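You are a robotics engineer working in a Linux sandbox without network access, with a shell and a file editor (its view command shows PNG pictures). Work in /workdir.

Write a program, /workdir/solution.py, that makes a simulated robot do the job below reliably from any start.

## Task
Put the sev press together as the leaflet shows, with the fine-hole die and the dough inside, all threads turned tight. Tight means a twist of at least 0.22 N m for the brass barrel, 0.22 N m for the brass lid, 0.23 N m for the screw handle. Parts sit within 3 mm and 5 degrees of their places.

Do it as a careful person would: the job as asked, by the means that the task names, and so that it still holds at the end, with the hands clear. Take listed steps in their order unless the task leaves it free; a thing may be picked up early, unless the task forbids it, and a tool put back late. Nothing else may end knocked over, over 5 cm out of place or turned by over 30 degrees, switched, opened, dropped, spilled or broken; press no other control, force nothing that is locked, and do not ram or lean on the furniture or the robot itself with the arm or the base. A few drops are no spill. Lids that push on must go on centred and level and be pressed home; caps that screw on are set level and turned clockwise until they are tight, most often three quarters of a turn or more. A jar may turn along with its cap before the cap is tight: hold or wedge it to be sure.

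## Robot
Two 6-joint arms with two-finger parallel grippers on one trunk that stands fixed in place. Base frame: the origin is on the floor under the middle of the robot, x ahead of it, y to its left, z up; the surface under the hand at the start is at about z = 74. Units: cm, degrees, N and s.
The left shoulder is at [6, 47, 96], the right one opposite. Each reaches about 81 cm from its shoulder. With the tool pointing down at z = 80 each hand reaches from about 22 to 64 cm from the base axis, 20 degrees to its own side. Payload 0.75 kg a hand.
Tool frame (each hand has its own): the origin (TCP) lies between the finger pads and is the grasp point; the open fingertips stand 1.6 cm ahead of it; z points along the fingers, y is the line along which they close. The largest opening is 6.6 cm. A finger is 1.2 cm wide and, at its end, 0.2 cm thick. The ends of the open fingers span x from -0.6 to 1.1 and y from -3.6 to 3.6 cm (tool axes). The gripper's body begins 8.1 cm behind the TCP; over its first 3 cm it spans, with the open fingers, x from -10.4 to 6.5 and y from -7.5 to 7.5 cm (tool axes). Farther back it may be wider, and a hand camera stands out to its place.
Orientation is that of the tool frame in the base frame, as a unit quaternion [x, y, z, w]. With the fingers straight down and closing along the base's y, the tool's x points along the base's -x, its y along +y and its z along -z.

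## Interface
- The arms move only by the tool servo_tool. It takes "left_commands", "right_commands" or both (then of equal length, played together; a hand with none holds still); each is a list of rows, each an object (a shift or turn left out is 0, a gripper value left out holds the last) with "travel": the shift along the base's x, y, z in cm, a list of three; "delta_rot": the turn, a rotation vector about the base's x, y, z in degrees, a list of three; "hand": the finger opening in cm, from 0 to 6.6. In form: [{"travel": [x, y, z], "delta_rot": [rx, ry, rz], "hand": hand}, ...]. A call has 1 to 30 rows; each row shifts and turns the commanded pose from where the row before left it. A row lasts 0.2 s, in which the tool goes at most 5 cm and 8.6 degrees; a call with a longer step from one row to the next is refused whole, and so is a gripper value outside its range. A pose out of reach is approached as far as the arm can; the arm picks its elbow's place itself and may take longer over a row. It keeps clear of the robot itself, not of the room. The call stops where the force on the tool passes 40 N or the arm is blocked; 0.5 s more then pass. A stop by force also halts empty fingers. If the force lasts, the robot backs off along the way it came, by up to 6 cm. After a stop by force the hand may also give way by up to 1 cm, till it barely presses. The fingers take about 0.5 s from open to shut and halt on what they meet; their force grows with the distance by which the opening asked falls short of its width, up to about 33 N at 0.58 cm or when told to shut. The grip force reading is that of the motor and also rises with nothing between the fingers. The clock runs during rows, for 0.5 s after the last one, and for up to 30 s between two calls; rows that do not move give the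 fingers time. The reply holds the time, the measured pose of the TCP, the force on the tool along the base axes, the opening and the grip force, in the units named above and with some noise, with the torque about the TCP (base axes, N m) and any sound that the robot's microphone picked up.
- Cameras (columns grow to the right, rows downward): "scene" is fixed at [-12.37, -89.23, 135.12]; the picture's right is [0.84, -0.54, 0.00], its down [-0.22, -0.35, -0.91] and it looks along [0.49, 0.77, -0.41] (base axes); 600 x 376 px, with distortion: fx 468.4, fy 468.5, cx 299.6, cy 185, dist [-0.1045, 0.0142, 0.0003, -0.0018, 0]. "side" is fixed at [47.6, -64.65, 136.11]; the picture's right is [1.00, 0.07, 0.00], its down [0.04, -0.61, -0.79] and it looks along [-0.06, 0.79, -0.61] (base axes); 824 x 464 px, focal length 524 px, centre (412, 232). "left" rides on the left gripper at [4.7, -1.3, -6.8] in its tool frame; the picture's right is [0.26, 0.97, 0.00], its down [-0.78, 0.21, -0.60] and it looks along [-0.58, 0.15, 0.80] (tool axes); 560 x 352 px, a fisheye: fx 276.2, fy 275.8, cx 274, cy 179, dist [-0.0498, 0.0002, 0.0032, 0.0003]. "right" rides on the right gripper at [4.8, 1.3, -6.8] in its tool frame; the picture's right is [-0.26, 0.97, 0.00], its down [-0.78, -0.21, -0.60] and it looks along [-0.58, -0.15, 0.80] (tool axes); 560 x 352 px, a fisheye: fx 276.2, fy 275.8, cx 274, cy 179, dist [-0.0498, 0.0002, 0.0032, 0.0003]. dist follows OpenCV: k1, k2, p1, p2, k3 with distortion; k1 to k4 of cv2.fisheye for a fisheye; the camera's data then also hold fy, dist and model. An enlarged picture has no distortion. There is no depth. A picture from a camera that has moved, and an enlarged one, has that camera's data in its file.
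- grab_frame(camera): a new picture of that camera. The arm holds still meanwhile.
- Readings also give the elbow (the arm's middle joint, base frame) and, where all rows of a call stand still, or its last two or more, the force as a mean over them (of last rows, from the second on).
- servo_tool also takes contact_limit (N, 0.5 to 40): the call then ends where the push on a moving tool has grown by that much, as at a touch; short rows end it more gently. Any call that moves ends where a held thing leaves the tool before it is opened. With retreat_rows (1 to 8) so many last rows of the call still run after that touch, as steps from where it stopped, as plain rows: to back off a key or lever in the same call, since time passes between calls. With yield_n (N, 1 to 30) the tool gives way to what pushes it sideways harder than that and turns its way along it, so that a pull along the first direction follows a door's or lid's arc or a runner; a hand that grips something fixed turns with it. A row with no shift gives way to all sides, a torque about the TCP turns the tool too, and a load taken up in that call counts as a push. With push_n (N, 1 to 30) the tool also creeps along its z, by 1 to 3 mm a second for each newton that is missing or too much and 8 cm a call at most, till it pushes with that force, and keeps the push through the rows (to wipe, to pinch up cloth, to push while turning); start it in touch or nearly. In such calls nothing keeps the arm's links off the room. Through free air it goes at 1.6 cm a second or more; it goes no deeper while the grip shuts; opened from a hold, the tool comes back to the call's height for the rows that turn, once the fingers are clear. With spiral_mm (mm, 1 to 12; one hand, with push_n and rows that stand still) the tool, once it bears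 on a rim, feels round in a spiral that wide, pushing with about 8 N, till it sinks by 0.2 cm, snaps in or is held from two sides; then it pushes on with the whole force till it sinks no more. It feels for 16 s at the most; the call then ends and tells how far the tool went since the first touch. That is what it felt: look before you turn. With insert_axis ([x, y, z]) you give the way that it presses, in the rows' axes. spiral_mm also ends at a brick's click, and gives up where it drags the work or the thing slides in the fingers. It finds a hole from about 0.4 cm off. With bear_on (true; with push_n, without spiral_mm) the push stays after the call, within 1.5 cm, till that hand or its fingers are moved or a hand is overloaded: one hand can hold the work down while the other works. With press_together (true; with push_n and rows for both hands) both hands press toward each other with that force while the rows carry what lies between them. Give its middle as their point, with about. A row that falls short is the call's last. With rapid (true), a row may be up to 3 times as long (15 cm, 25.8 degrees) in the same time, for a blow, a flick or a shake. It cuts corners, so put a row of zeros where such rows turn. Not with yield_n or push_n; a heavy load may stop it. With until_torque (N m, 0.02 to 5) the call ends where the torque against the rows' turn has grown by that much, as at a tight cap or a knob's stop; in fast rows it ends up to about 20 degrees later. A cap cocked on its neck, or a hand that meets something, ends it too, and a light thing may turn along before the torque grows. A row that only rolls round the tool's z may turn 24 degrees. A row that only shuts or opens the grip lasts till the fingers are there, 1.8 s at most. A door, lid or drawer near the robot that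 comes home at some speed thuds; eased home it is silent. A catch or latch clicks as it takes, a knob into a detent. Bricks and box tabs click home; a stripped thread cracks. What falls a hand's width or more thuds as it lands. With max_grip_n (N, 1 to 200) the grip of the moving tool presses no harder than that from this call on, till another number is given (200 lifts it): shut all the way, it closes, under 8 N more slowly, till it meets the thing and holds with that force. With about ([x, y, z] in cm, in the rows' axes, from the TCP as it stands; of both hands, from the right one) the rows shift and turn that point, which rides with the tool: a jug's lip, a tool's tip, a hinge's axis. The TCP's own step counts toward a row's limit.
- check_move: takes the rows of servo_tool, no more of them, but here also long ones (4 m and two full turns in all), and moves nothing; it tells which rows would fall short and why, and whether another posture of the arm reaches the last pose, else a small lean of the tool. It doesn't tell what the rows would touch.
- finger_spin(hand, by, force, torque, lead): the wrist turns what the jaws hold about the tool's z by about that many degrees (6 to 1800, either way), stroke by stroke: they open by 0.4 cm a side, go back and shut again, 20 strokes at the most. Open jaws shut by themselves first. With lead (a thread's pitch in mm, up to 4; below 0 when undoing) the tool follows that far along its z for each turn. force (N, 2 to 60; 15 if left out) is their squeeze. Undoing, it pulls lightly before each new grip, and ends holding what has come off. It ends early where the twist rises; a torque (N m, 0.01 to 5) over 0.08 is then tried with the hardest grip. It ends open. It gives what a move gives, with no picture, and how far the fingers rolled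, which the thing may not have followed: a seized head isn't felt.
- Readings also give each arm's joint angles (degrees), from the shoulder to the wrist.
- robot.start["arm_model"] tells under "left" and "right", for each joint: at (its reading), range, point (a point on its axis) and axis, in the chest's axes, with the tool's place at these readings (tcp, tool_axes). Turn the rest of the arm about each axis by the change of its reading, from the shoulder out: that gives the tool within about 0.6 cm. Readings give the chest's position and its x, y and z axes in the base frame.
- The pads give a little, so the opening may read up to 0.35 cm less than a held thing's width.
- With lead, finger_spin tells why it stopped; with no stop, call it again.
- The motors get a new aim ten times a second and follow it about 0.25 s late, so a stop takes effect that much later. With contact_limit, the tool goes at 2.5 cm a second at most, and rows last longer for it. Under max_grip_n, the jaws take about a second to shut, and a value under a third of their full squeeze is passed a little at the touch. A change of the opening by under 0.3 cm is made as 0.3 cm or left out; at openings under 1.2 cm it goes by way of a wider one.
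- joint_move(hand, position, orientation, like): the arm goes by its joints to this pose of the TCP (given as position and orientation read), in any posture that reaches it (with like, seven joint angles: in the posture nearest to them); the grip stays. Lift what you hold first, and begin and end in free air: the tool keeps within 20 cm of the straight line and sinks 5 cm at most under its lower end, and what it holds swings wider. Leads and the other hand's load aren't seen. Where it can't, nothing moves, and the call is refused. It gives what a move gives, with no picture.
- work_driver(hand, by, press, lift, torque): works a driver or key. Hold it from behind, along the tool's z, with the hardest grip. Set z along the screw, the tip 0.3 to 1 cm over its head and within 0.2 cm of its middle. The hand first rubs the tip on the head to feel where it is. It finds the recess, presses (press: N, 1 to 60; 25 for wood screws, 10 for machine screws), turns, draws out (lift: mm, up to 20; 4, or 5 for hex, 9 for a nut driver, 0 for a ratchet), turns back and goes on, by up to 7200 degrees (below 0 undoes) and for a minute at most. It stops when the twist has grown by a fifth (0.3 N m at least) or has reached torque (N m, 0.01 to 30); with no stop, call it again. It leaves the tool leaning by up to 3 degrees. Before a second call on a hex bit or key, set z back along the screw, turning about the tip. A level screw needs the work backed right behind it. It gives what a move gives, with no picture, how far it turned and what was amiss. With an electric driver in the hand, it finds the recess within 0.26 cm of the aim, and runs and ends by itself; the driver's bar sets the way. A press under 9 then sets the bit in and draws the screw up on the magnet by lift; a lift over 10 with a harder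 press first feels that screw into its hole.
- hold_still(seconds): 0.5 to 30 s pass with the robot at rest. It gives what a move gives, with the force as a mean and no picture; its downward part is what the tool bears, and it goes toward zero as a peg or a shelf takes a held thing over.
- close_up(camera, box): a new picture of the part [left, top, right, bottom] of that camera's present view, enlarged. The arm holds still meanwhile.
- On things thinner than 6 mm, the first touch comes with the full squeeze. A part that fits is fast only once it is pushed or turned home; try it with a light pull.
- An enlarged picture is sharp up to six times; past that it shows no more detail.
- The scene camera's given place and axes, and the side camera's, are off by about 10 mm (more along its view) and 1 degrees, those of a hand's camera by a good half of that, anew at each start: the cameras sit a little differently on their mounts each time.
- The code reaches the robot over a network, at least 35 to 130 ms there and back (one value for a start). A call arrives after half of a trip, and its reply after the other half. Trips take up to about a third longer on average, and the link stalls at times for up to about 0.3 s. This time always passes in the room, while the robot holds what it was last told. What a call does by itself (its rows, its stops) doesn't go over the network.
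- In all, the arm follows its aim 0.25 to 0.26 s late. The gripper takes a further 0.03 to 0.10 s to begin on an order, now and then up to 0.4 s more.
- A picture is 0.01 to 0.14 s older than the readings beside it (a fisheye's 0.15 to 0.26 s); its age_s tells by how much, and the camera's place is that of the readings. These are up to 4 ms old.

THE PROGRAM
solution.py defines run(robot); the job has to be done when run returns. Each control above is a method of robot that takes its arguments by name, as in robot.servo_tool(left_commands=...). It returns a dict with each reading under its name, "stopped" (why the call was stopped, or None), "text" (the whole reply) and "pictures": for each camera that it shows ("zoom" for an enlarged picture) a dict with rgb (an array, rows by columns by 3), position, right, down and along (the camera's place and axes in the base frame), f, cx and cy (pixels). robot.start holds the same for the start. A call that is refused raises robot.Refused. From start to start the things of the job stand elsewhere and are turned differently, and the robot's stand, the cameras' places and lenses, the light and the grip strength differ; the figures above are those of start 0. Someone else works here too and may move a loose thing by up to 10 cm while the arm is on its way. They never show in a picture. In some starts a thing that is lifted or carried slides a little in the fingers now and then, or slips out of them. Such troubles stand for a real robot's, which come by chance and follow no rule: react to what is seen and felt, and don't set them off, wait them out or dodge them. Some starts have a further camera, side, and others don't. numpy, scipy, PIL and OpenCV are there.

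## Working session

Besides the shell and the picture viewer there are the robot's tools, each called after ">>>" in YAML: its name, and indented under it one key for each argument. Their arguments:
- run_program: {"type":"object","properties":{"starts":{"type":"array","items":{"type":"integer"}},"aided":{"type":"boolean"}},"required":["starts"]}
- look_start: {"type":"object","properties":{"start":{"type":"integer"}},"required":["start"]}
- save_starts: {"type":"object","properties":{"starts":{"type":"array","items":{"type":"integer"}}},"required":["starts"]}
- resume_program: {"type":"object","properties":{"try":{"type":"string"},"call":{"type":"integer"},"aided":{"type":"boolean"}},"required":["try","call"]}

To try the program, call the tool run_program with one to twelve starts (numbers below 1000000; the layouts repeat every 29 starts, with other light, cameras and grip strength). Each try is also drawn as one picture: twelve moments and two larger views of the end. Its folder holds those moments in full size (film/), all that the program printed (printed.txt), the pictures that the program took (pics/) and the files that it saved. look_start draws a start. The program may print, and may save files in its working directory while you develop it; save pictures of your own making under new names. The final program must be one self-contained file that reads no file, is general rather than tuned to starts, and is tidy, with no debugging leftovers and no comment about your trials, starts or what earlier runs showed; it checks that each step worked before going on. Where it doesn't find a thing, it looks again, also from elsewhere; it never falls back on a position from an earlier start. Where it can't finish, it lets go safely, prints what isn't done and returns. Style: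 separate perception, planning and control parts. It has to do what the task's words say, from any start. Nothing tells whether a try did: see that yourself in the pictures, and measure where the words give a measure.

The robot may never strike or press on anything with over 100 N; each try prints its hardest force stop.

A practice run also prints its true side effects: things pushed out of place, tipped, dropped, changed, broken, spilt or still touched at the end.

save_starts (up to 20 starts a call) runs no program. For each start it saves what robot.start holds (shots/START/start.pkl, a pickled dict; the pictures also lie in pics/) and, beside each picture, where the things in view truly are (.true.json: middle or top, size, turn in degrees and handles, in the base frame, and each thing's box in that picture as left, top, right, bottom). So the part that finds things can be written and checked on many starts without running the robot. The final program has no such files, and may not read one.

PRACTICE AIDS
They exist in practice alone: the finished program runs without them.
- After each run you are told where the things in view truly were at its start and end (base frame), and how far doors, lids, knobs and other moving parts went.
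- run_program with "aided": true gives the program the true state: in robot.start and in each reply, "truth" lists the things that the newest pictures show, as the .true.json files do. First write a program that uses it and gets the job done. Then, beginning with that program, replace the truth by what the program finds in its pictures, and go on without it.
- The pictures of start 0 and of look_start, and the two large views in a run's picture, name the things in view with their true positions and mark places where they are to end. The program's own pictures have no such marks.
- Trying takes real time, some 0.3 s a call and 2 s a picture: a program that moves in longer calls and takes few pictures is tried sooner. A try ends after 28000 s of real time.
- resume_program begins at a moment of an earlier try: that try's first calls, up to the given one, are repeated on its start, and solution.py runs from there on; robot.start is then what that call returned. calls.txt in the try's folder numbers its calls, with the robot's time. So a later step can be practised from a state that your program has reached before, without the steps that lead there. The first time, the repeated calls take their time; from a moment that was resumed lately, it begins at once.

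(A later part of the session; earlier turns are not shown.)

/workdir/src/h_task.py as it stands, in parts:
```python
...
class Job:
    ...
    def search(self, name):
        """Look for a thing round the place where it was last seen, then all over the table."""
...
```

```bash
cd /workdir; for f in runs/03[789]_*/log.txt runs/04[0267]_*/log.txt; do grep -B1 -A1 "is stretched" $f | sed 's/  */ /g; s/hand out of reach, approached as far as the arm can//' | cut -c1-95 | grep -v "^--" | tr '\n' '|' | sed "s#^.#$(basename $(dirname $f)) &#"; done | sed 's/|0[34][0-9]_/\n0/g' | cut -c1-620; echo; for r in 046_start117 046_start149 047_start143; do echo $r; python - $r <<'E'
import sys,re,numpy as np
o=[]
for l in open(f'runs/{sys.argv[1]}/log.txt'):
    w=l.split()
    if w[0]=='CK': o.append('\n'+w[1])
    elif 'commanded pose is now' in l: o.append('*')
    elif w[1] in('gripped','stroke') and 'drift' in l: o.append(w[1][0]+re.search(r'drift=\[([^\]]*)',l)[1].split()[2])
print(*o)
E
done
```

```text
037_start14 592 twist arc=42.43 went=41.80 stop=False M=[ 0.14 -0.05 0.13] F=[-3.1 -8.8 0.3] z=23.24| TEXT 593 ['right : row 1 (row 1: the arm is stretched; short by 0.5 cm and 1.0 degrees)']|596 screwed score=0.14 bar=0.52 handle at [ 0. 0. 20.04] tilt 0.0 | err [ 0. 0. -0.06] truetilt
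0start25 555 twist arc=23.66 went=21.87 stop=False M=[ 0.17 -0.01 0.2 ] F=[-4.2 -7.1 1.2] z=16.15| TEXT 556 ['right : row 1 (row 1: the arm is stretched; short by 0.4 cm and 1.0 degrees)']|558 stroke side=right tilt=-24 arc=140 turns=3.04
0start21  TEXT 361 ['stops so far: 5']| TEXT 362 ['right : row 2 (row 2: the arm is stretched; short by 0.9 cm and 1.0 degrees)', 'sto|363 held score=0.52 barrel at [-1.19 -0.25 11.67] tilt 21.0 | err [-0.19 1.35 -0.03] truetilt 2| TEXT 543 ['stops so far: 5']| TEXT 544 ['right : row 1 (row 1: the arm is stretched; short by 1.0 cm and 1.0 degrees)', 'sto|544 stroke side=right tilt=-36 arc=120 lead=0.00 turns=2.80
0start3 431 twist arc=15.58 went=14.70 stop=False M=[-0.2 -0.29 0.09] F=[-7.1 6.3 0.3] z=16.43| TEXT 432 ['left : row 1 (row 1: the arm is stretched; short by 0.3 cm and 0.0 degrees)']|434 stroke side=left tilt=-12 arc=160 lead=0.00 turns=0.86
0start4 512 twist arc=23.12 went=21.24 stop=False M=[-0.07 -0.39 0.13] F=[-5.6 4. -0.5] z=16.37| TEXT 513 ['left : row 1 (row 1: the arm is stretched; short by 0.7 cm and 1.0 degrees)']|515 stroke side=left tilt=-24 arc=140 lead=0.00 turns=1.10
0start79 556 stroke side=right tilt=-36 arc=120 lead=-0.00 turns=0.93| TEXT 557 ['right : row 1 (row 1: the arm is stretched; short by 1.7 cm and 1.0 degrees)']|558 screwed score=0.59 lid at [-0. 0.04 15.54] tilt 0.2 | err [-0. 0.14 0.04] truetilt 0
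0start81 294 stroke side=right tilt=-24 arc=140 lead=-0.00 turns=2.28| TEXT 295 ['right : row 3 (row 3: the arm is stretched; short by 0.2 cm and 3.0 degrees)']|296 screwed score=0.42 barrel at [ 0. 0.02 10.06] tilt 0.1 | err [-0.1 0.02 0.06] truetilt 0
0start149 350 twist arc=140.00 went=138.83 stop=False M=[-0.13 -0.35 0.15] F=[-5.5 4.9 -0.5] z=13.04 STAN| TEXT 352 ['left : row 1 (row 1: the arm is stretched; short by 0.6 cm and 1.0 degrees)']|354 stroke side=left tilt=-24 arc=150 lead=0.00 turns=1.98 STAND 48.6 5.1 -83.0 0 q=[ 40.45 65.|606 twist arc=23.60 went=21.61 stop=False M=[ 0. -0.24 0.09] F=[-6.5 4. 1.7] z=16.45 STAND 48.6| TEXT 608 ['left : row 1 (row 1: the arm is stretched; short by 0.9 cm and 2.0 degrees)']|610 stroke side=left tilt=-24 arc=140 lead=0.00 turns=1.10 STAND 48.6 5.1 -83.0 0 q=[ 36.47 63.
0start143 430 twist arc=25.34 went=24.33 stop=False M=[ 0.27 -0.19 0.11] F=[-4.4 -6.4 2.4] z=13.06 STAND | TEXT 432 ['right : row 1 (row 1: the arm is stretched; short by 0.4 cm and 0.0 degrees)']|434 stroke side=right tilt=-12 arc=150 lead=-0.00 turns=1.77 STAND 44.0 -2.2 -91.0 0 q=[ 53.56 |740 stroke side=right tilt=-12 arc=140 lead=-0.00 turns=1.98 STAND 44.0 -2.2 -91.0 0 q=[ 54.07 | TEXT 742 ['right : row 1 (row 1: the arm is stretched; short by 1.7 cm and 1.0 degrees)']|743 screwed score=0.55 lid at [-0.02 0.01 15.38] tilt 0.1 | err [-0.02 0.01 -0.02] truetilt 0|799 twist arc=81.03 went=79.52 stop=False M=[ 

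046_start117

dish g-0.75 
yoke g-1.19 * 
die g-2.13 
barrel g-0.9 g-0.8 s-0.43 g-0.95 s-0.95 g-0.35 s-0.61 g-0.78 s-0.91 g-0.41 s-1.21 g-0.72 s-1.11 g-0.51 s-0.93 g-0.41 * s-0.73 g-1.57 s-1.62 g-1.49 * * * 
dough g-1.48 
piston g-1.59 
lid g-1.51 s-0.97 g-1.58 s-1.76 g-1.48 s-1.54 g-1.54 s-1.69 g-1.4 s-1.42 g-0.95 s-0.84 g-1.42 s-1.49 g-1.32 s-1.63 g-1.28 s-1.1 g-1.26 s-1.6 g-1.16 * * s-0.62 g-1.58 * * s-0.51 g-1.15 * * 
handle g-1.65 s-1.34 g-1.6 s-1.28 g-2.12 s-2.14 g-1.65 s-1.49 g-1.66 s-1.68 g-2.08 s-2.11 g-1.84 s-1.93 g-1.78 s-1.93 g-2.13 s-2.4 g-1.61 s-1.93 g-1.77 s-1.96 g-2.17 s-2.17 g-1.64 s-1.83 g-1.91 s-1.81 g-2.21 s-2.21 g-1.57 * s-0.24 g-2.23 s-2.3 g-1.34 s-1.51 g-1.67 s-1.57 g-2.15 * s-0.41 g-0.89 s-1.09 g-1.59 s-1.03 g-1.8 s-1.81 g-1.27 * s-0.65 g-2.14 * *
046_start149

dish g-0.87 
yoke g-0.85 
die g-0.93 
barrel g-0.89 g-0.73 s-0.22 g-0.62 s-0.12 g-0.65 s-0.77 g-1.03 s-0.3 g-0.52 s-1.03 g-0.44 s-0.45 g-0.03 s-0.09 g0.58 s0.34 g0.24 * * * 
dough g-0.72 
piston g-0.68 
lid g-0.62 s-0.09 g-1.52 s-1.61 g-1.12 s-0.97 g-1.16 s-1.2 g-0.79 s-0.29 g-0.58 s-0.51 g-0.82 s-0.79 g-0.89 s-0.89 g-0.27 * s-0.92 g-1.06 * * s-0.14 g-1.29 * * s-0.53 g-1.4 * * * 
handle g-0.7 s-0.45 g-0.76 s-0.8 g-1.5 s-1.53 g-1.31 s-1.33 g-0.61 s-0.72 g-1.48 s-1.5 g-1.45 s-1.17 g-0.6 s-0.68 g-1.42 s-1.45 g-1.47 s-1.49 g-0.8 s-0.87 g-1.25 s-0.73 g-1.6 s-1.62 g-0.68 s-0.76 g-1.34 s-1.37 g-1.28 s-1.32 g-0.69 s-0.83 g-1.33 s-1.36 g-1.44 s-1.49 g-0.61 s-0.36 g-1.26 s-0.71 g-1.56 s-1.51 g-0.82 s-0.79 g-1.12 * * *
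047_start143

barrel g-0.37 g-0.47 s-0.13 g-0.47 s0.29 g-0.31 s-0.91 g-0.02 s-0.41 g-0.25 s-0.42 g0.62 s0.31 g0.5 s-0.02 g0.02 * * s-0.21 g-1.25 * 
dough g-1.51 * g-0.95 
piston g-0.94 
lid g-0.85 s-0.46 g-0.45 s-0.52 g-0.66 s-0.72 g-0.74 s-1.01 g-0.4 s-0.95 g-0.39 s-0.75 g0.11 s0.56 g0.71 s0.58 g0.29 * s-0.47 g-1.61 * s-0.18 g-0.88 
handle *
```

```bash
cd /workdir && wc -l src/* && ls dev && ls | head -50
```

```text
      7 src/HEAD.txt
      0 src/__pycache__
    236 src/a_geometry.py
     79 src/b_kinematics.py
     84 src/c_models.py
    271 src/d_vision.py
    442 src/e_scene.py
    363 src/f_plan.py
    175 src/g_control.py
    610 src/h_task.py
   2267 totalwc: src/__pycache__: Is a directory
```

```bash
cd /workdir && cat src/b_kinematics.py src/g_control.py
```

```text
from a_geometry import *  # DEV

# ======================================================================================
# Kinematics of one arm. Joint angles and poses may come as whole arrays of them.
# ======================================================================================

JOINTS = [0, 1, 3, 4, 5, 6]


def _about(axis, degrees):
    """Rotation matrices about the y (1) or z (2) axis."""
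    c, s = np.cos(np.radians(degrees)), np.sin(np.radians(degrees))
    i, j = (axis + 1) % 3, (axis + 2) % 3
    result = np.zeros(np.shape(degrees) + (3, 3))
    result[..., axis, axis], result[..., i, i], result[..., j, j] = 1, c, c
    result[..., j, i], result[..., i, j] = s, -s
    return result


class Chain:
    """An arm that stands straight up at zero: a swivel, two hinges and a ball wrist."""

    def __init__(self, start, side):
        model = start['arm_model'][side]
        points = np.array(model['point'])[JOINTS]
        self.low, self.high = (np.array(model['range'])[JOINTS] + [5, -5]).T
        self.sense = np.sign(model['axis'][0][2])
        self.shoulder = np.array(start['chest position']) + points[1]
        at = np.array(model['at'])[JOINTS]
        self.upper = (points[2] - points[1]) @ _about(2, self.sense * at[0]) @ _about(1, at[1]) * [1, 0, 1]
        self.fore = norm(points[4] - points[2])
        self.hand = norm(model['tcp'] - points[4])
        self.straight = math.degrees(math.atan2(self.upper[0], self.upper[2]))

    def links(self, q):
        """The tool's pose, and a point and the axis of each joint."""
        q = np.asarray(q, float)
        swivel = _about(2, self.sense * q[..., 0])
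        upper = swivel @ _about(1, q[..., 1])
        fore = upper @ _about(1, q[..., 2])
        fork = fore @ _about(2, self.sense * q[..., 3])
        axes = fork @ _about(1, q[..., 4]) @ _about(2, self.sense * q[..., 5])
        elbow = self.shoulder + upper @ self.upper
        wrist = elbow + self.fore * fore[..., 2]
        tool = np.zeros(q.shape[:-1] + (4, 4))
        tool[..., :3, :3], tool[..., :3, 3], tool[..., 3, 3] = axes, wrist + self.hand * axes[..., 2], 1
        shoulder = np.broadcast_to(self.shoulder, elbow.shape)
        return (tool, np.stack([shoulder, shoulder, elbow, wrist, wrist, wrist], -2),
                np.stack([self.sense * swivel[..., 2], swivel[..., 1], swivel[..., 1], self.sense * fore[..., 2],
                          fork[..., 1], self.sense * axes[..., 2]], -2))

    def forward(self, q):
        return self.links(q)[0]

    def jacobian(self, q, point):
        """The shift (cm) of a point that rides on the tool, and its turn (degrees), per degree of each joint."""
        _, points, axes = self.links(q)
        return np.vstack([np.radians(np.cross(axes, point - points)).T, axes.T])

    def solve(self, tool):
        """The joint angles with the elbow up and the wrist bent downward; NaN where the arm is too short."""
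        wrist = tool[..., :3, 3] - self.hand * tool[..., :3, 2] - self.shoulder
        swivel = np.degrees(np.arctan2(wrist[..., 1], wrist[..., 0]))
        out, up, upper = np.hypot(wrist[..., 0], wrist[..., 1]), wrist[..., 2], norm(self.upper)
        cosine = (out ** 2 + up ** 2 - upper ** 2 - self.fore ** 2) / (2 * upper * self.fore)
        bend = np.arccos(np.where(np.abs(cosine) <= 1, cosine, np.nan))
        lean = np.degrees(np.arctan2(out, up) - np.arctan2(self.fore * np.sin(bend), upper + self.fore * np.cos(bend)))
        fore = _about(2, swivel) @ _about(1, lean + np.degrees(bend))
        rest = np.swapaxes(fore, -1, -2) @ tool[..., :3, :3]
        fork = np.degrees(np.arctan2(rest[..., 1, 2], rest[..., 0, 2]))
        pitch = np.degrees(np.arctan2(np.hypot(rest[..., 0, 2], rest[..., 1, 2]), rest[..., 2, 2]))
        roll = np.degrees(np.arctan2(rest[..., 2, 1], -rest[..., 2, 0]))
        return np.stack([self.sense * swivel, lean - self.straight, np.degrees(bend) + self.straight,
                         self.sense * fork, pitch, self.sense * roll], -1)

    def margin(self, q):
        """How far the joints are from their ends, from a straight elbow and from a straight wrist."""
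        low = np.array([self.low[0], self.low[1], self.straight + 10, self.low[3], 10, self.low[5]])
        return np.nan_to_num(np.minimum(q - low, self.high - q).min(-1), nan=-99.0)
from f_plan import *  # DEV

# ======================================================================================
# Control: one arm, moved along paths of true joint angles.
# ======================================================================================

DEAD_BAND = np.array([0.26, 0.53, 0.38, 0.1, 0.08, 0.24])   # degrees by which a moving joint trails its aim
STIFFNESS = np.array([0.7, 1.8, 2.2, 0.4, 0.7, 0.18])        # N m per degree
WEIGHTS = np.array([1.3, 1.3, 2.2])   # N at the elbow, the wrist and the hand that the motors leave to the joints


def steps_between(poses):
    """The shifts and the rotation vectors from each pose to the next."""
    turns = poses[1:, :3, :3] @ np.swapaxes(poses[:-1, :3, :3], 1, 2)
    return np.diff(poses[:, :3, 3], axis=0), Rotation.from_matrix(turns).as_rotvec(degrees=True)


class Arm:
    def __init__(self, robot, side):
        self.robot, self.side = robot, side
        self.chain = Chain(robot.start, side)
        self.emptied = self.shut = False
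        self._read(robot.start)
        mount = inverse(self.chain.forward(self.reading)) @ camera_pose(robot.start['pictures'][side])
        self.calibration = Calibration(self.chain, mount)
        self.aim, self.way = self.chain.forward(self.reading), np.zeros(6)
        self._note_drift()

    def _read(self, reply):
        """Take in a reply. The coarse joint readings are refined by the reading of the tool's pose."""
        side = self.side
        coarse = np.array(reply[side + '_joint angles'], float)[JOINTS]
        have = self.chain.forward(coarse)
        read = pose(reply[side + '_position'], Rotation.from_quat(reply[side + '_orientation']).as_matrix())
        noise = np.array([0.005] * 3 + [0.05] * 3)
        miss = np.r_[read[:3, 3] - have[:3, 3], turn_vector(read @ inverse(have))] / noise
        rows = self.chain.jacobian(coarse, have[:3, 3]) / noise[:, None]
        self.reading = coarse + np.linalg.solve(rows.T @ rows + np.eye(6) / 0.05 ** 2, rows.T @ miss)
        self.opening = float(reply[side + '_opening'])
        self.force, self.torque = np.array(reply[side + '_contact_force']), np.array(reply[side + '_torque'])
        self.stopped = reply.get('stopped') or ''
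        self.bound, self.short = 'torque' in self.stopped, 'out of reach' in reply.get('text', '')
        self.emptied |= 'left the tool' in self.stopped

    @property
    def q(self):
        return self.reading + self.calibration.offset[:6]

    @property
    def tool(self):
        return self.chain.forward(self.q)

    def look(self):
        picture = self.robot.grab_frame(camera=self.side)['pictures'][self.side]
        return View(picture, self.calibration, self.reading.copy(), self.opening)

    def send(self, aims, rest=1, hand=None, **options):
        """Take the command through these poses, one a row. Tells whether all rows ran."""
        marks = [self.aim]
        for aim in aims:
            start = marks[-1]
            shift, spin = aim[:3, 3] - start[:3, 3], turn_vector(aim @ inverse(start))
            parts = int(max(norm(shift) / 4.8, norm(spin) / 8.4)) + 1
            marks += [pose(start[:3, 3] + s * shift, turn(s * spin) @ start[:3, :3]) for s in np.arange(1, parts + 1) / parts]
        marks += [marks[-1]] * rest
        rows = [{'travel': shift.round(5).tolist(), 'delta_rot': spin.round(5).tolist()}
                for shift, spin in zip(*steps_between(np.array(marks)))]
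        if hand is not None:
            rows[0]['hand'] = float(hand)
        for first in range(0, len(rows), 30):
            try:
                self._read(self.robot.servo_tool(**{self.side + '_commands': rows[first:first + 30]}, **options))
            except self.robot.Refused:
                return False
            self.aim = marks[min(first + 30, len(rows))]
            if self.stopped or (self.short and 'until_torque' in options):
                self.goal, self.way, self.drift = self.q, np.zeros(6), (np.zeros(3), np.eye(3))
                self.aim = self.chain.forward(self.reading) if self.stopped else self._aim_for(self.q)
                return False
        return True

    def _command(self, q):
        """The command under which the joints, sagging under the arm's weight, rest at these true angles."""
        tool, points, axes = self.chain.links(q)
        loads = np.array([points[2], points[3], (points[3] + tool[:3, 3]) / 2])
        levers = (np.cross(loads[:, None] - points, -Z) * axes).sum(-1) / 100
        return self.chain.forward(q - self.calibration.offset[:6] - WEIGHTS @ levers / STIFFNESS)

    def _aim_for(self, q):
        plain, (shift, spin) = self._command(q), self.drift
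        return pose(plain[:3, 3] + shift, plain[:3, :3] @ spin)

    def _note_drift(self):
        """In free air: how far the aim is off the tool, beyond what weight and friction explain."""
        plain = self._command(self.q + DEAD_BAND * self.way)
        self.drift, self.goal = (self.aim[:3, 3] - plain[:3, 3], plain[:3, :3].T @ self.aim[:3, :3]), self.q

    def _lead(self, goals, push=None):
        """The aims that bring the joints to these true angles. In free air, it goes by how far they trail now;
        in touch, by how far they trailed before, and adds what makes the push (a force and its point in the tool)."""
        if push is None:
            self._note_drift()
        aims, turned_at = [], self.goal
        for goal in goals:
            moved = np.abs(goal - turned_at) > 0.06
            self.way = np.where(moved, np.sign(goal - turned_at), self.way)
            turned_at = np.where(moved, goal, turned_at)
            aims.append(self._aim_for(goal + DEAD_BAND * self.way + (0 if push is None else self._bend(goal, *push))))
        self.goal = goals[-1]
        return aims

    def _bend(self, q, force, point):
        """How far the joints give under a force at a point of the tool."""
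        lever = np.degrees(self.chain.jacobian(q, carry(self.chain.forward(q), point))[:3]) / 100
        return np.asarray(force) @ lever / STIFFNESS

    def follow(self, path, pace=1.0, push=None, **options):
        """Go along a path of joint angles, easing in and out. A pace of 1 is 17 cm or 35 degrees a second."""
        path = np.vstack([self.q if push is None else self.goal, path])
        shift, spin = steps_between(self.chain.forward(path))
        spans = np.maximum(np.linalg.norm(shift, axis=1) / 3.4, np.linalg.norm(spin, axis=1) / 7.0) / pace
        times = np.r_[0, np.cumsum(spans + 1e-6)]
        pieces = int(times[-1] / 23) + 1
        for piece in range(pieces):
            count = int(times[-1] / pieces) + 2
            speed = np.minimum(1, np.minimum(np.arange(count) + 1, count - np.arange(count)) / 2)
            at = (piece + np.cumsum(speed) / speed.sum()) * times[-1] / pieces
            goals = np.stack([np.interp(at, times, joint) for joint in path.T], 1)
            if not self.send(self._lead(goals, push), **options):
                return False
        return True

    def glide(self, goal, pace=0.4, **options):
        """Go straight to a pose."""
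        path = straight(self.chain, self.tool, goal)
        return path is not None and self.follow(path, pace, **options)

    def rise(self, height):
        """Go straight up, or swing up from the shoulder where the arm is too short for that."""
        path = straight(self.chain, self.tool, shifted(self.tool, height * Z))
        return self.follow([self.q - height * np.eye(6)[1]] if path is None else path, 0.3)

    def bear(self, tools, push, **options):
        """Aim at these poses, one a row, while touching something."""
        path = self.chain.solve(np.array(tools))
        return bool(np.isfinite(path).all()) and self.send(self._lead(path, push), **options)

    def relax(self):
        """Take all strain off what the hand touches."""
        self.way, self.goal = np.zeros(6), self.q
        return self.send([self._aim_for(self.q)], rest=0)

    def settle(self, goal, point=(0, 0, 0), within=0.1):
        """Work against the joints' friction till the point of the tool stands where it does at the goal pose.
        A joint that moves at all lands a little off, so only those move that are worth it."""
        target, scale = carry(goal, point), 1 / np.array([within, within, 0.2, 0.9, 0.9, 0.9])
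        for _ in range(7):
            here = carry(self.tool, point)
            miss = np.r_[target - here, turn_vector(goal @ inverse(self.tool))] * scale
            rows = self.chain.jacobian(self.q, here) * scale[:, None]
            best, least = None, min(0.8 * miss @ miss, miss @ miss - 0.5)
            for moved in itertools.product((0, 1), repeat=6):
                change = np.linalg.solve((rows * moved).T @ (rows * moved) + 0.1 * np.eye(6), (rows * moved).T @ miss)
                scatter = DEAD_BAND * np.where(change * self.way > 0, 0.25, 0.4) * moved
                left = np.sum((miss - rows @ change) ** 2) + np.sum((rows * scatter) ** 2)
                if left < least:
                    best, least = change, left
            if best is None or not self.send(self._lead([self.q + best]), rest=0):
                break
        self._note_drift()
        return norm((target - carry(self.tool, point))[:2])

    def grip(self, opening, force=200):
        self.emptied, self.shut = False, opening == 0
        return self.send([self.aim], rest=0, hand=opening, max_grip_n=force)
```

```bash
cd /workdir && cat src/h_task.py
```

```text
from g_control import *  # DEV

# ======================================================================================
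# The job: survey the table, then bring each part to the press in the leaflet's order.
# ======================================================================================

# Where each hand looks at first: the offset from the stand (ahead, to its own side), the distance,
# the lean of the view (outward, sideways) and the roll of the wrist.
SURVEY = ((0, 0, 30, 25, 0, 0), (0, 0, 28, 20, 20, 100), (-12, 12, 28, 5, 0, 140), (0, 25, 30, 0, 0, 60),
          (-8, 40, 28, 0, 0, 0), (14, 38, 30, 25, 0, -40), (12, 18, 28, 25, 0, -90), (0, 25, 28, -20, 0, -150),
          (0, 0, 28, 20, -20, -100), (0, 0, 38, 45, 0, -20))
# Offsets from the stand of the places at which a lost thing is looked for.
SWEEP = ((0, 0), (-14, -12), (-14, 12), (-10, -32), (10, -20), (10, -42), (-10, 32), (10, 20), (10, 42), (-6, -54), (-6, 54))
SOMEWHERE = Shape(Lathe([(0, 0), (13, 0), (13, 7), (0, 7)], []))
SIDES = {'left': 1, 'right': -1}
FIRST_TOUCH = 0.15   # N m at which a thread that is turned quickly begins to bind
TIGHT = 3            # how often in a row a tight thread binds


class GiveUp(Exception):
    """The job can't go on."""


class Mishap(Exception):
    """A step went wrong; it can be tried again after another look."""


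class Grasp:
    """A part in a hand. place is its pose in the tool's frame."""

    def __init__(self, arm, name, hold):
        self.arm, self.name, self.hold, self.part = arm, name, hold, PARTS[name]
        self.place, self.width = inverse(hold.tool), arm.opening

    @property
    def pose(self):
        return self.arm.tool @ self.place

    @property
    def foot(self):
        return self.place[:3, 3]

    @property
    def in_front(self):
        return [(KINDS[self.name].shape, Estimate(self.pose))]

    @property
    def holding(self):
        return self.arm.opening > self.width - min(0.5, 0.5 * self.width) and not self.arm.emptied

    def tool_for(self, place):
        return place @ inverse(self.place)

    def easiest(self, places, terrain, lift=2.5):
        """The index of that one of the places to which the part is best brought as it is held, or None."""
        cost = strain(self.arm.chain, self.tool_for(places), self.hold, terrain, 3.0, lift)
        return int(cost.argmin()) if np.isfinite(cost).any() else None

    def outline(self):
        """Points on the hand and the part, and the room that each should have."""
        points, needs = hand_points(self.hold.width)
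        skin = carry(self.place, KINDS[self.name].shape.skin)
        return np.vstack([points, skin]), np.r_[needs, np.full(len(skin), 0.2)]

    def confirm(self):
        if not self.holding:
            raise Mishap(f'the {self.name} left the fingers')


class Job:
    def __init__(self, robot):
        self.arms = {side: Arm(robot, side) for side in SIDES}
        self.chains = {side: arm.chain for side, arm in self.arms.items()}
        self.scene = Scene()
        self.active = None    # the arm that is out over the table
        self.grasp = None
        self.last_seen = {}
        self.tried = {name: [] for name in PARTS}   # the hands and holds by which each part has been taken
        self.done = []
        self.note = lambda *a, **k: None  # DEV

    def terrain(self):
        """All that is known to be in the way, and the ground round where a lost part was last seen."""
        known = [*self.scene.things, *self.scene.seated, self.grasp and self.grasp.name]
        lost = [(SOMEWHERE, upright((*point[:2], TABLE))) for name, point in self.last_seen.items() if name not in known]
        return Terrain(self.scene.shapes() + lost)

    def nearest(self, point):
        return sorted(self.arms.values(), key=lambda arm: norm(arm.chain.shoulder - point))

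    # ---------------------------------------------------------------------------- moving about

    def travel(self, arm, q, terrain):
        """Take an arm to a posture, over all that is in the way. The other arm makes room first."""
        if self.active not in (None, arm):
            self.park(self.active, terrain)
        self.active = arm
        outline = self.grasp.outline() if self.grasp else hand_points(OPEN)
        if not np.isfinite(q).all():
            raise Mishap(f'the {arm.side} arm does not reach there')
        path = route(arm.chain, arm.q, q, terrain, *outline)
        if path is None and (arm.rise(3) if self.grasp else arm.glide(arm.tool @ pose(-4 * Z), 0.3)):
            self.note('backed off')  # DEV
            path = route(arm.chain, arm.q, q, terrain, *outline)
        if path is None:
            self.note('no way', dump=(arm.chain, arm.q, q, terrain.height, outline))  # DEV
            raise Mishap(f'the {arm.side} arm found no way')
        arrived = arm.follow(path, 0.7 if self.grasp else 1.0)
        if self.grasp:
            self.grasp.confirm()
        if not arrived:
            raise Mishap(f'the {arm.side} arm was stopped on its way')

    def carry_over(self, place, height, terrain):
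        """Take the held part to this height over a place."""
        arm = self.grasp.arm
        self.travel(arm, arm.chain.solve(self.grasp.tool_for(shifted(place, height * Z))), terrain)

    def park(self, arm, terrain):
        self.active = arm
        self.travel(arm, arm.chain.solve(pose((30, 47 * SIDES[arm.side], 104), DOWN)), terrain)
        self.active = None

    def view_of(self, arm, target, distance, terrain, lean=15, aside=0, roll=None):
        """Look at a point from about this direction; gives the view, or None if the arm can't."""
        q, eyes = viewpoints(arm.calibration, target, distance, terrain, *hand_points(OPEN))
        if not len(q):
            return None
        out = unit((target - arm.chain.shoulder) * [1, 1, 0])
        ray = turn(lean * np.cross(out, Z) + aside * SIDES[arm.side] * out) @ -Z
        off = np.degrees(np.arccos(np.clip(unit(target - eyes[:, :3, 3]) @ ray, -1, 1)))
        cost = off / 15 + np.abs(q[:, 5] - (arm.q[5] if roll is None else roll)) / 30
        if arm.opening < OPEN - 0.3:
            arm.grip(OPEN)
        try:
            self.travel(arm, q[cost.argmin()], terrain)
        except Mishap:
            return None
        return arm.look()

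    # ---------------------------------------------------------------------------- looking

    def spot_stand(self, terrain):
        """The rough place of the stand, from high over the near part of the table."""
        self.park(self.active or self.arms['right'], terrain)
        for side, place in (('left', (33, 12, 104)), ('left', (36, 25, 104)), ('right', (33, -12, 104)), ('right', (36, -25, 104))):
            arm = self.arms[side]
            self.travel(arm, arm.chain.solve(pose(place, DOWN)), terrain)
            ground = square((47, 0), (25, 40))
            found = Evidence([arm.look()], ground, np.full(ground.shape[:2], TABLE), (0.9,)).candidates(KINDS['stand'], 1)
            if found and found[0][0] > 0.3:
                return found[0][1][:3, 3] + 1.2 * Z
        raise GiveUp('the stand was not found')

    def survey(self):
        """Learn the arms' errors and find all things. Where a board or the leaflet doesn't show, look from elsewhere."""
        terrain = Terrain([])
        for farther in (0, 4, -3):
            stand, self.scene = self.spot_stand(terrain), Scene()
            terrain = Terrain([(Shape(Block((-25, -60, 0), (20, 60, 8))), upright((*stand[:2], TABLE))), room_behind(stand)])
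            views = [self.view_of(self.arms[side], stand + (ahead + farther, out * sign, 0), distance, terrain, *how)
                     for side, sign in SIDES.items() for ahead, out, distance, *how in SURVEY]
            views = [view for view in views if view]
            self.note('survey views', views=views)  # DEV
            if self.scene.calibrate(views, stand) and all(name in self.scene.things for name in (*FLAT, 'leaflet')):
                break
        if 'stand' not in self.scene.things:
            raise GiveUp('the stand was not seen well enough')
        self.scene.find([*PARTS, 'star die'], views, self.scene.place('stand')[:3, 3], (26, 58))

    def look_round(self, point):
        """Views of the table round a point, from three sides."""
        terrain, target = self.terrain(), np.r_[point[:2], TABLE + 2]
        for arm in self.nearest(target):
            views = [self.view_of(arm, target, 28, terrain, *how) for how in ((5, 0), (25, 28), (25, -28))]
            if sum(view is not None for view in views) > 1:
                return [view for view in views if view]
        return []

    def search(self, name):
        """Look for a thing round the place where it was last seen, then all over the table."""
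        stand = self.scene.place('stand')[:2, 3]
        points = [self.last_seen[name][:2]] if name in self.last_seen else []
        if points and norm(points[0] - stand) < 7:
            self.scene.seated[name] = seats(PARTS[name])[0]
            if self.accept(name) or name in self.scene.things:
                return
        near = points[0] if points else stand + (0, 25 if name in ('dish', 'yoke', 'die') else -25)
        for point in points + sorted((stand + offset for offset in SWEEP), key=lambda point: norm(point - near)):
            views = self.look_round(point)
            found = views and self.scene.find([name], views, point, 20)
            self.note('search', what=name, point=point, found=found, views=views)  # DEV
            if found:
                return
        raise GiveUp(f'the {name} was not found')

    def lose(self, name, point):
        """Forget where a thing is, but for a point to begin the search at."""
        self.scene.things.pop(name, None)
        self.scene.seated.pop(name, None)
        self.last_seen[name] = point

    def sight_grasp(self, view):
        grasp = self.grasp
        place = self.scene.sight_held(grasp.name, view, grasp.place, grasp.hold.pinch)
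        if place is not None:
            grasp.place = place
        self.note('held', grasp=grasp, view=view, score=self.scene.scores['held'])  # DEV
        return place is not None

    # ---------------------------------------------------------------------------- taking and leaving

    def close_on(self, name, hold):
        arm = self.active
        arm.grip(0, PARTS[name].force)
        self.note('gripped', opening=arm.opening, width=hold.width)  # DEV
        if not max(hold.width - 0.9, 0.5 * hold.width) < arm.opening < hold.width + 0.4:
            raise Mishap(f'the {name} is not in the fingers')
        return Grasp(arm, name, hold)

    def take(self, move):
        """Grip a loose part and lift it."""
        name, arm, hold, scene = move.name, self.arms[move.side], move.hold, self.scene
        tool = inverse(scene.place(name)) @ move.tool
        try:
            self.travel(arm, arm.chain.solve(move.tool @ pose(-5 * Z)), self.terrain())
            self.reach_for(name, hold, tool)
            self.grasp = self.close_on(name, hold)
        finally:
            self.lose(name, scene.place(name)[:3, 3])
        arm.rise(3)
        self.grasp.confirm()
        self.sight_grasp(arm.look())

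    def reach_for(self, name, hold, tool):
        """Bring the open fingers round a loose part, looking at it on the way. tool is their pose in its frame."""
        arm, scene = self.active, self.scene
        arm.grip(hold.opening)
        for gap, least in ((2.0, WELL_SEEN), (0.0, 0.3)):
            view = arm.look()
            score = scene.check(name, view)
            self.note('check', name=name, view=view, score=score)  # DEV
            if score < least:
                raise Mishap(f'the {name} is not where it was')
            goal = scene.place(name) @ tool @ pose(-gap * Z)
            if not arm.glide(goal, 0.3):
                raise Mishap(f'the {name} could not be reached')
            arm.settle(goal, hold.pinch, 0.15 if gap else 0.1)
        self.note('at grip', miss=carry(inverse(goal), carry(arm.tool, hold.pinch)) - hold.pinch)  # DEV

    def release(self, opening, back=5.0):
        arm, self.grasp = self.active, None
        arm.relax()
        arm.grip(opening)
        if not arm.glide(arm.tool @ pose(-back * Z), 0.3) and not arm.stopped:
            arm.rise(0.6 * back)

    def put_down(self, spots):
        """Leave the held part on the table, at one of these spots."""
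        grasp, terrain = self.grasp, self.terrain()
        arm, places = grasp.arm, (spots[:, None] @ grasp.part.spins).reshape(-1, 4, 4)
        index = grasp.easiest(pose(0.3 * Z) @ places, terrain)
        if index is None:
            raise Mishap(f'the {grasp.name} can not be put down there')
        place = places[index]
        self.carry_over(place, 2.5, terrain)
        self.sight_grasp(arm.look())
        arm.glide(grasp.tool_for(shifted(place, 0.8 * Z)), 0.2)
        arm.settle(grasp.tool_for(shifted(place, 0.8 * Z)), grasp.foot, 0.3)
        grasp.confirm()
        arm.bear([grasp.tool_for(shifted(place, height * Z)) for height in (0.5, 0.2, 0, -0.2)], (-Z, grasp.foot))
        self.note('put down', grasp=grasp, height=grasp.pose[2, 3] - place[2, 3])  # DEV
        self.scene.things[grasp.name] = Estimate(shifted(place, (grasp.pose - place)[:3, 3] * [1, 1, 0]))
        self.release(grasp.hold.opening)

    # ---------------------------------------------------------------------------- into the press

    def hover(self, seat, height):
        """Hold the part at this height over its seat, and look at both. Gives the view, and whether it shows the press."""
        grasp, scene = self.grasp, self.scene
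        goal = grasp.tool_for(shifted(scene.place('stand') @ seat, height * Z))
        arrived = grasp.arm.glide(goal, 0.2)
        grasp.confirm()
        if not arrived:
            raise Mishap(f'the {grasp.name} could not be brought over its place')
        grasp.arm.settle(goal, grasp.foot, 0.15)
        view = grasp.arm.look()
        self.sight_grasp(view)
        seen = scene.sight_press(view, grasp.in_front)
        self.note('press', grasp=grasp, view=view, score=scene.scores['stand'])  # DEV
        return view, seen

    def peek(self, view, terrain):
        """Move the held part aside, to where it and the hand hide less of the press than in this view, and look again.
        Gives the new view, and whether it shows the press."""
        grasp, arm, scene = self.grasp, self.grasp.arm, self.scene
        shifts = np.array([radius * heading(a) + 0.5 * Z for radius in (2.5, 4, 6, 9) for a in range(0, 360, 45)])
        q = arm.chain.solve(np.array([shifted(arm.tool, shift) for shift in shifts]))
        able = np.flatnonzero((arm.chain.margin(q) > 2) & (np.abs(q - arm.q).max(1) < 30))
        able = able[terrain.spare(arm.chain, q[able], *grasp.outline()) > 0]
        if not len(able):
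            return view, False
        worth = [min(scene.clarity(view, grasp.in_front, shift), 4 * CLEAR) - 2.5 * norm(shift) for shift in shifts[able]]
< truncated lines 304-312 >
...rt
        view, seen = self.hover(seat, part.over)
        if not seen:
            for _ in range(3):
                view, seen = self.peek(view, terrain)
                if seen:
                    break
            else:
                raise Mishap('the press is not where it was')
            self.carry_over(self.scene.place('stand') @ seat, part.over, terrain)
        self.hover(seat, part.entry + 0.9)
        self.hover(seat, part.entry + 0.55)

    def lower(self, seat):
        """Lower the part into its place, feeling round for the way in where it catches; one that has to fall
        the rest of the way is centred once more. Tells whether it went in."""
        grasp = self.grasp
        arm, part, place = grasp.arm, grasp.part, self.scene.place('stand') @ seat

        def height():
            return grasp.pose[2, 3] - place[2, 3]

        def astray():
            return norm((grasp.pose - place)[:2, 3]) > 0.8 or bool(arm.stopped)

        def over(level, offset=(0, 0, 0), yaw=0):
            return grasp.tool_for(shifted(place, offset + level * Z) @ upright((0, 0, 0), yaw))

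        arm.settle(over(part.entry + 0.5), grasp.foot, 0.06)
        self.note('lined up', grasp=grasp)  # DEV
        levels = np.arange(height() - 0.3, part.release - 0.45, -0.25)
        if part.pinned:
            swing = np.minimum(np.linspace(0, 2, 27), np.linspace(6, 0, 27)).clip(0, 1)
            spiral = [over(part.entry - 0.1 - 0.025 * i, 0.22 * s * heading(30 * i), 1.5 * s * math.sin(0.85 * i))
                      for i, s in enumerate(swing)]
            arm.bear([over(part.entry + 0.25), over(part.entry + 0.05), *spiral], ((0, 0, 0), grasp.foot), rest=0)
            levels = levels[levels < part.entry - 0.8]
        arm.bear([over(level) for level in levels], ((0, 0, 0), grasp.foot))
        self.note('lowered', grasp=grasp, height=height())  # DEV
        for radius in (0.25, 0.45) if part.firm else (0.12,):
            if height() < part.release + 0.15 or astray() or not grasp.holding:
                break
            level = max(height() - 0.5, part.release - 0.3)
            ring = [radius * min(1, a / 120, (720 - a) / 120) * heading(a) for a in range(40, 721, 40)]
            arm.bear([over(level, offset) for offset in ring], (-1.5 * Z * part.firm, grasp.foot))
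            if height() > part.release + 0.15:
                arm.bear([over(part.release - 0.3)], (-1.0 * Z, grasp.foot))
            self.note('wiggled', grasp=grasp, height=height())  # DEV
        if part.release > 2 and height() < part.release + 0.35:
            arm.settle(over(part.release - 0.1), grasp.foot, 0.06)
        grasp.confirm()
        return height() < part.release + part.leeway and not astray()

    def insert(self):
        """Bring the held part to its place in the press and leave it there."""
        grasp, scene, terrain = self.grasp, self.scene, self.terrain()
        arm, part, options = grasp.arm, grasp.part, seats(grasp.part)
        low = part.release + 0.5
        index = grasp.easiest(shifted(scene.place('stand'), low * Z) @ options, terrain, part.over - low)
        if index is None:
            raise Mishap(f'the {grasp.name} can not be put in as it is held')
        seat = options[index]
        self.carry_over(scene.place('stand') @ seat, part.over, terrain)
        for _ in range(4):
            self.approach(seat, terrain)
            if self.lower(seat):
                scene.seated[grasp.name] = seat
                self.release(grasp.hold.opening)
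                return
            arm.relax()
            arm.rise(part.entry - part.release + 0.3)
        raise Mishap(f'the {grasp.name} would not go in')

    def inspect(self, name, play):
        """Look at a part that was left in the press. Tells whether it is in its place, and where else it showed."""
        scene, kind, views, astray = self.scene, KINDS[name], [], None
        target = carry(scene.place(name), kind.shape.corners[:, 2].max() * Z)
        for arm in sorted(self.nearest(target), key=lambda arm: arm is not self.active):
            for lean, aside in ((0, 0), (15, 15), (15, -15)) if name == 'dough' else ((45, 0), (35, 35), (35, -35)):
                view = self.view_of(arm, target, 20, self.terrain(), lean, aside)
                if view is None or not scene.anchor(name, view):
                    continue
                views.append(view)
                seat = scene.seated[name]
                place = (seat if scene.dough_inside(view) else None) if name == 'dough' else scene.sight_seated(name, views, play)
                self.note('inspect', name=name, view=view, score=scene.scores[name], off=None if place is None else place[:3, 3] - seat[:3, 3], lean=None if place is None else angle(place[:3, 2], Z))  # DEV
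                if place is not None:
                    off = carry(place, kind.middle) - carry(seat, kind.middle)
                    if norm(off[:2]) < 0.25 and -0.5 < off[2] < 0.25 and angle(place[:3, 2], Z) < 4:
                        return True, None
                astray = place
            if views:
                break
        return False, astray

    def accept(self, name):
        """Tells whether a part that was left in the press is in its place. If not, it counts as loose again."""
        good, astray = self.inspect(name, [0.35, 0.35, 0.4, 4, 4, 2])
        if not good:
            self.lose(name, self.scene.place(name)[:3, 3])
        if astray is not None:
            self.scene.things[name] = Estimate(self.scene.place('stand') @ astray)
        return good

    # ---------------------------------------------------------------------------- threads

    def grip_screwed(self, move):
        name, arm, scene = move.name, self.arms[move.side], self.scene
        self.travel(arm, arm.chain.solve(move.tool @ pose(-BACK_OFF * Z)), self.terrain())
        if abs(arm.opening - move.hold.opening) > 0.3:
            arm.grip(move.hold.opening)
        tool = inverse(scene.place(name)) @ move.tool
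        view = arm.look()
        seen = scene.sight_handle(view, 0.6) is not None if name == 'handle' else scene.sight_press(view)
        self.note('screwed', name=name, view=view, score=scene.scores['bar' if name == 'handle' else 'stand'])  # DEV
        if not seen:
            raise Mishap('the press is not where it was')
        goal = scene.place(name) @ tool
        if not arm.glide(goal, 0.3):
            raise Mishap(f'the {name} could not be reached')
        arm.settle(goal, move.hold.pinch, 0.15)
        return self.close_on(name, move.hold)

    def stroke(self, grasp, arc, stops):
        """Turn a screwed part clockwise with one grip, by the arc at most: quickly till it binds, then slowly against
        the full torque. stops counts how often in a row it has bound. Gives how far the hand went, and the new count."""
        arm, thread = grasp.arm, grasp.part.thread
        start, axis, gone = arm.tool, self.scene.place(grasp.name)[:3, 3], 0.0
        centring = (axis - carry(start, grasp.hold.pinch)) * [1, 1, 0]
        for _ in range(12):
            if gone > arc - 5 or stops >= TIGHT or not grasp.holding:
                break
            step, torque = (2.0, thread.torque(grasp.hold)) if stops else (7 / (1 - grasp.hold.tilt / 40), FIRST_TOUCH)
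            end = min(arc, gone + 27 * step)
            tools = [shifted(turned(shifted(start, centring * np.clip(a / 45, 0, 1)), -a * Z, axis), -a / 360 * thread.pitch * Z)
                     for a in np.linspace(gone, end, int((end - gone) / step) + 2)[1:]]
            arm.relax()
            whole = arm.bear(tools, (-2 * Z, grasp.foot), rest=0, until_torque=torque)
            middle = (gone + end) / 2
            went = wrap(-turn_vector(arm.tool @ inverse(start))[2] - middle) + middle - gone
            self.note('twist', arc=end - gone, went=went, stop=arm.bound, M=arm.torque, F=arm.force, z=carry(arm.tool, grasp.hold.pinch)[2] - TABLE)  # DEV
            gone, stops = gone + went, stops + 1 if arm.bound else stops * (went < 30)
            if not whole and not arm.bound:
                break
        return gone, stops

    def screw(self, name):
        """Turn a part down its thread, stroke by stroke. Tells whether it has come to withstand the full torque,
        and how many turns it has gone."""
        scene, part, thread = self.scene, PARTS[name], PARTS[name].thread
        turns, stops, jams, slipping = (part.seat - scene.seated[name][2, 3]) / thread.pitch, 0, 0, False
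        for _ in range(60):
            planned = plan_stroke(self.chains, scene, name, self.active and self.active.side, slipping)
            if planned is None:
                raise Mishap(f'the {name} can not be reached for turning')
            move, arc = planned
            self.note('stroke', side=move.side, tilt=move.hold.tilt, arc=arc, lead=move.lead, turns=turns)  # DEV
            gone, stops = self.stroke(self.grip_screwed(move), arc, stops)
            self.release(move.hold.opening, BACK_OFF)
            scene.seated[name] = upright(part.height(turns + gone / 360) * Z, bearing(scene.seated[name][:3, 0]) - gone)
            if name == 'handle':
                slip = scene.sight_handle(self.active.look(), 0.6) or 0
                self.note('slip', slip=slip, score=scene.scores['bar'])  # DEV
                gone, slipping = gone - slip, slip > 8 or stops > 0
            turns += gone / 360
            if stops >= TIGHT:
                if turns > 0.6 * thread.turns or jams > 1:
                    break
                stops, jams = 0, jams + 1
            if turns > thread.turns + thread.spare:
                break
        self.note('tight', turns=turns, stops=stops)  # DEV
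        return stops >= TIGHT, turns

    def tighten(self, name):
        """Screw a part home. The threads lie in a row, so the torque that the handle withstands goes through all."""
        scene, part = self.scene, PARTS[name]
        tight, turns = self.screw(name)
        scene.seated[name][2, 3] = part.height(part.thread.turns)
        down, astray = self.inspect(name, [0.06, 0.06, 0.45, 0.5, 0.5, 2])
        felt_down = tight and turns > part.thread.turns - 0.3 and astray is not None
        if not down and not felt_down:
            if astray is not None:
                scene.seated[name][2, 3] = np.clip(astray[2, 3], scene.seated[name][2, 3], part.seat)
            raise Mishap(f'the {name} is not seen to be down')
        if not tight and name == 'handle':
            raise Mishap('the handle has not come tight')

    # ---------------------------------------------------------------------------- the whole job

    def set_aside(self):
        """Leave the held part on the table: as it rests best, or else just as it is held."""
        grasp, arm, terrain = self.grasp, self.grasp.arm, self.terrain()
        arm.relax()
        arm.rise(3)
        self.sight_grasp(arm.look())
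        as_held = pose((0, 0, 0), grasp.pose[:3, :3])
        as_held[2, 3] = -carry(as_held, KINDS[grasp.name].shape.skin)[:, 2].min()
        for rests in (None, None, [(as_held, 360)], [(as_held, 360)]):
            try:
                if grasp.holding:
                    return self.put_down(free_spots(self.scene, grasp.name, terrain, rests))
            except Mishap as mishap:
                print(f'Also, {mishap}.')
        if grasp.holding:
            arm.glide(shifted(arm.tool, (TABLE - grasp.pose[2, 3]) * Z), 0.2, contact_limit=8)

    def recover(self):
        """After a mishap: free the hand, and find the press again."""
        scene, arm = self.scene, self.active
        if self.grasp and self.grasp.holding:
            self.set_aside()
        if self.grasp:
            self.lose(self.grasp.name, arm.tool[:3, 3])
        if arm:
            self.release(min(OPEN, arm.opening + 2.2 * arm.shut), 4.0)
        for _ in range(2):
            views = self.look_round(scene.place('stand')[:3, 3])
            if views and scene.find_press(views):
                return
        raise GiveUp('the press was not found again')

    def bring(self, name, early=False):
        """Bring a loose part into the press or to a spot on its way there, or else take away a part that is in its way."""
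        chains, scene = self.chains, self.scene
        move = plan_move(chains, scene, name, self.tried[name], early) or plan_clearing(chains, scene, name, self.tried)
        if move is None:
            self.lose(name, scene.place(name)[:3, 3])
            raise Mishap(f'there is no way to take the {name}')
        self.note('move', what=move.name, side=move.side, tilt=move.hold.tilt, hop=move.spot is not None, cost=move.cost)  # DEV
        self.tried[move.name].append((move.side, move.hold))
        self.take(move)
        if move.spot is not None:
            return self.put_down(move.spot[None])
        self.insert()
        if not self.accept(name):
            raise Mishap(f'the {name} is not in its place')

    @contextlib.contextmanager
    def recovering(self):
        """An attempt with a part. After a mishap, all is made ready for the next one."""
        try:
            yield
        except Mishap as mishap:
            print(f'Trying again: {mishap}.')
            self.recover()

    def find_lost(self):
        for name in PARTS:
            if name not in self.scene.things and name not in self.scene.seated:
                self.search(name)

    def make_room(self, name):
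        """Move a part away if the growing press would hem it in."""
        for _ in range(6):
            with self.recovering():
                self.find_lost()
                if not hemmed_in(self.chains, self.scene, name):
                    return
                self.bring(name, early=True)

    def install(self, name):
        for _ in range(12):
            with self.recovering():
                self.find_lost()
                if name in self.scene.things:
                    self.bring(name)
                if name in self.scene.seated:
                    if PARTS[name].thread:
                        self.tighten(name)
                    return self.done.append(name)
        raise GiveUp(f'the {name} could not be fitted')

    def stand_clear(self):
        arm = self.active
        if arm is None:
            return
        try:
            self.park(arm, self.terrain())
        except Mishap:
            arm.glide(arm.tool @ pose(-6 * Z), 0.3)

    def run(self):
        try:
            self.survey()
            self.find_lost()
            for name in PARTS:
                self.make_room(name)
            for name in PARTS:
                self.install(name)
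        except (GiveUp, Mishap) as reason:
            print(f'Giving up: {reason}.')
        self.stand_clear()
        left = [name for name in PARTS if name not in self.done]
        print('Not done: ' + ', '.join(left) + '.' if left else 'The press is put together.')


def run(robot):
    Job(robot).run()
```

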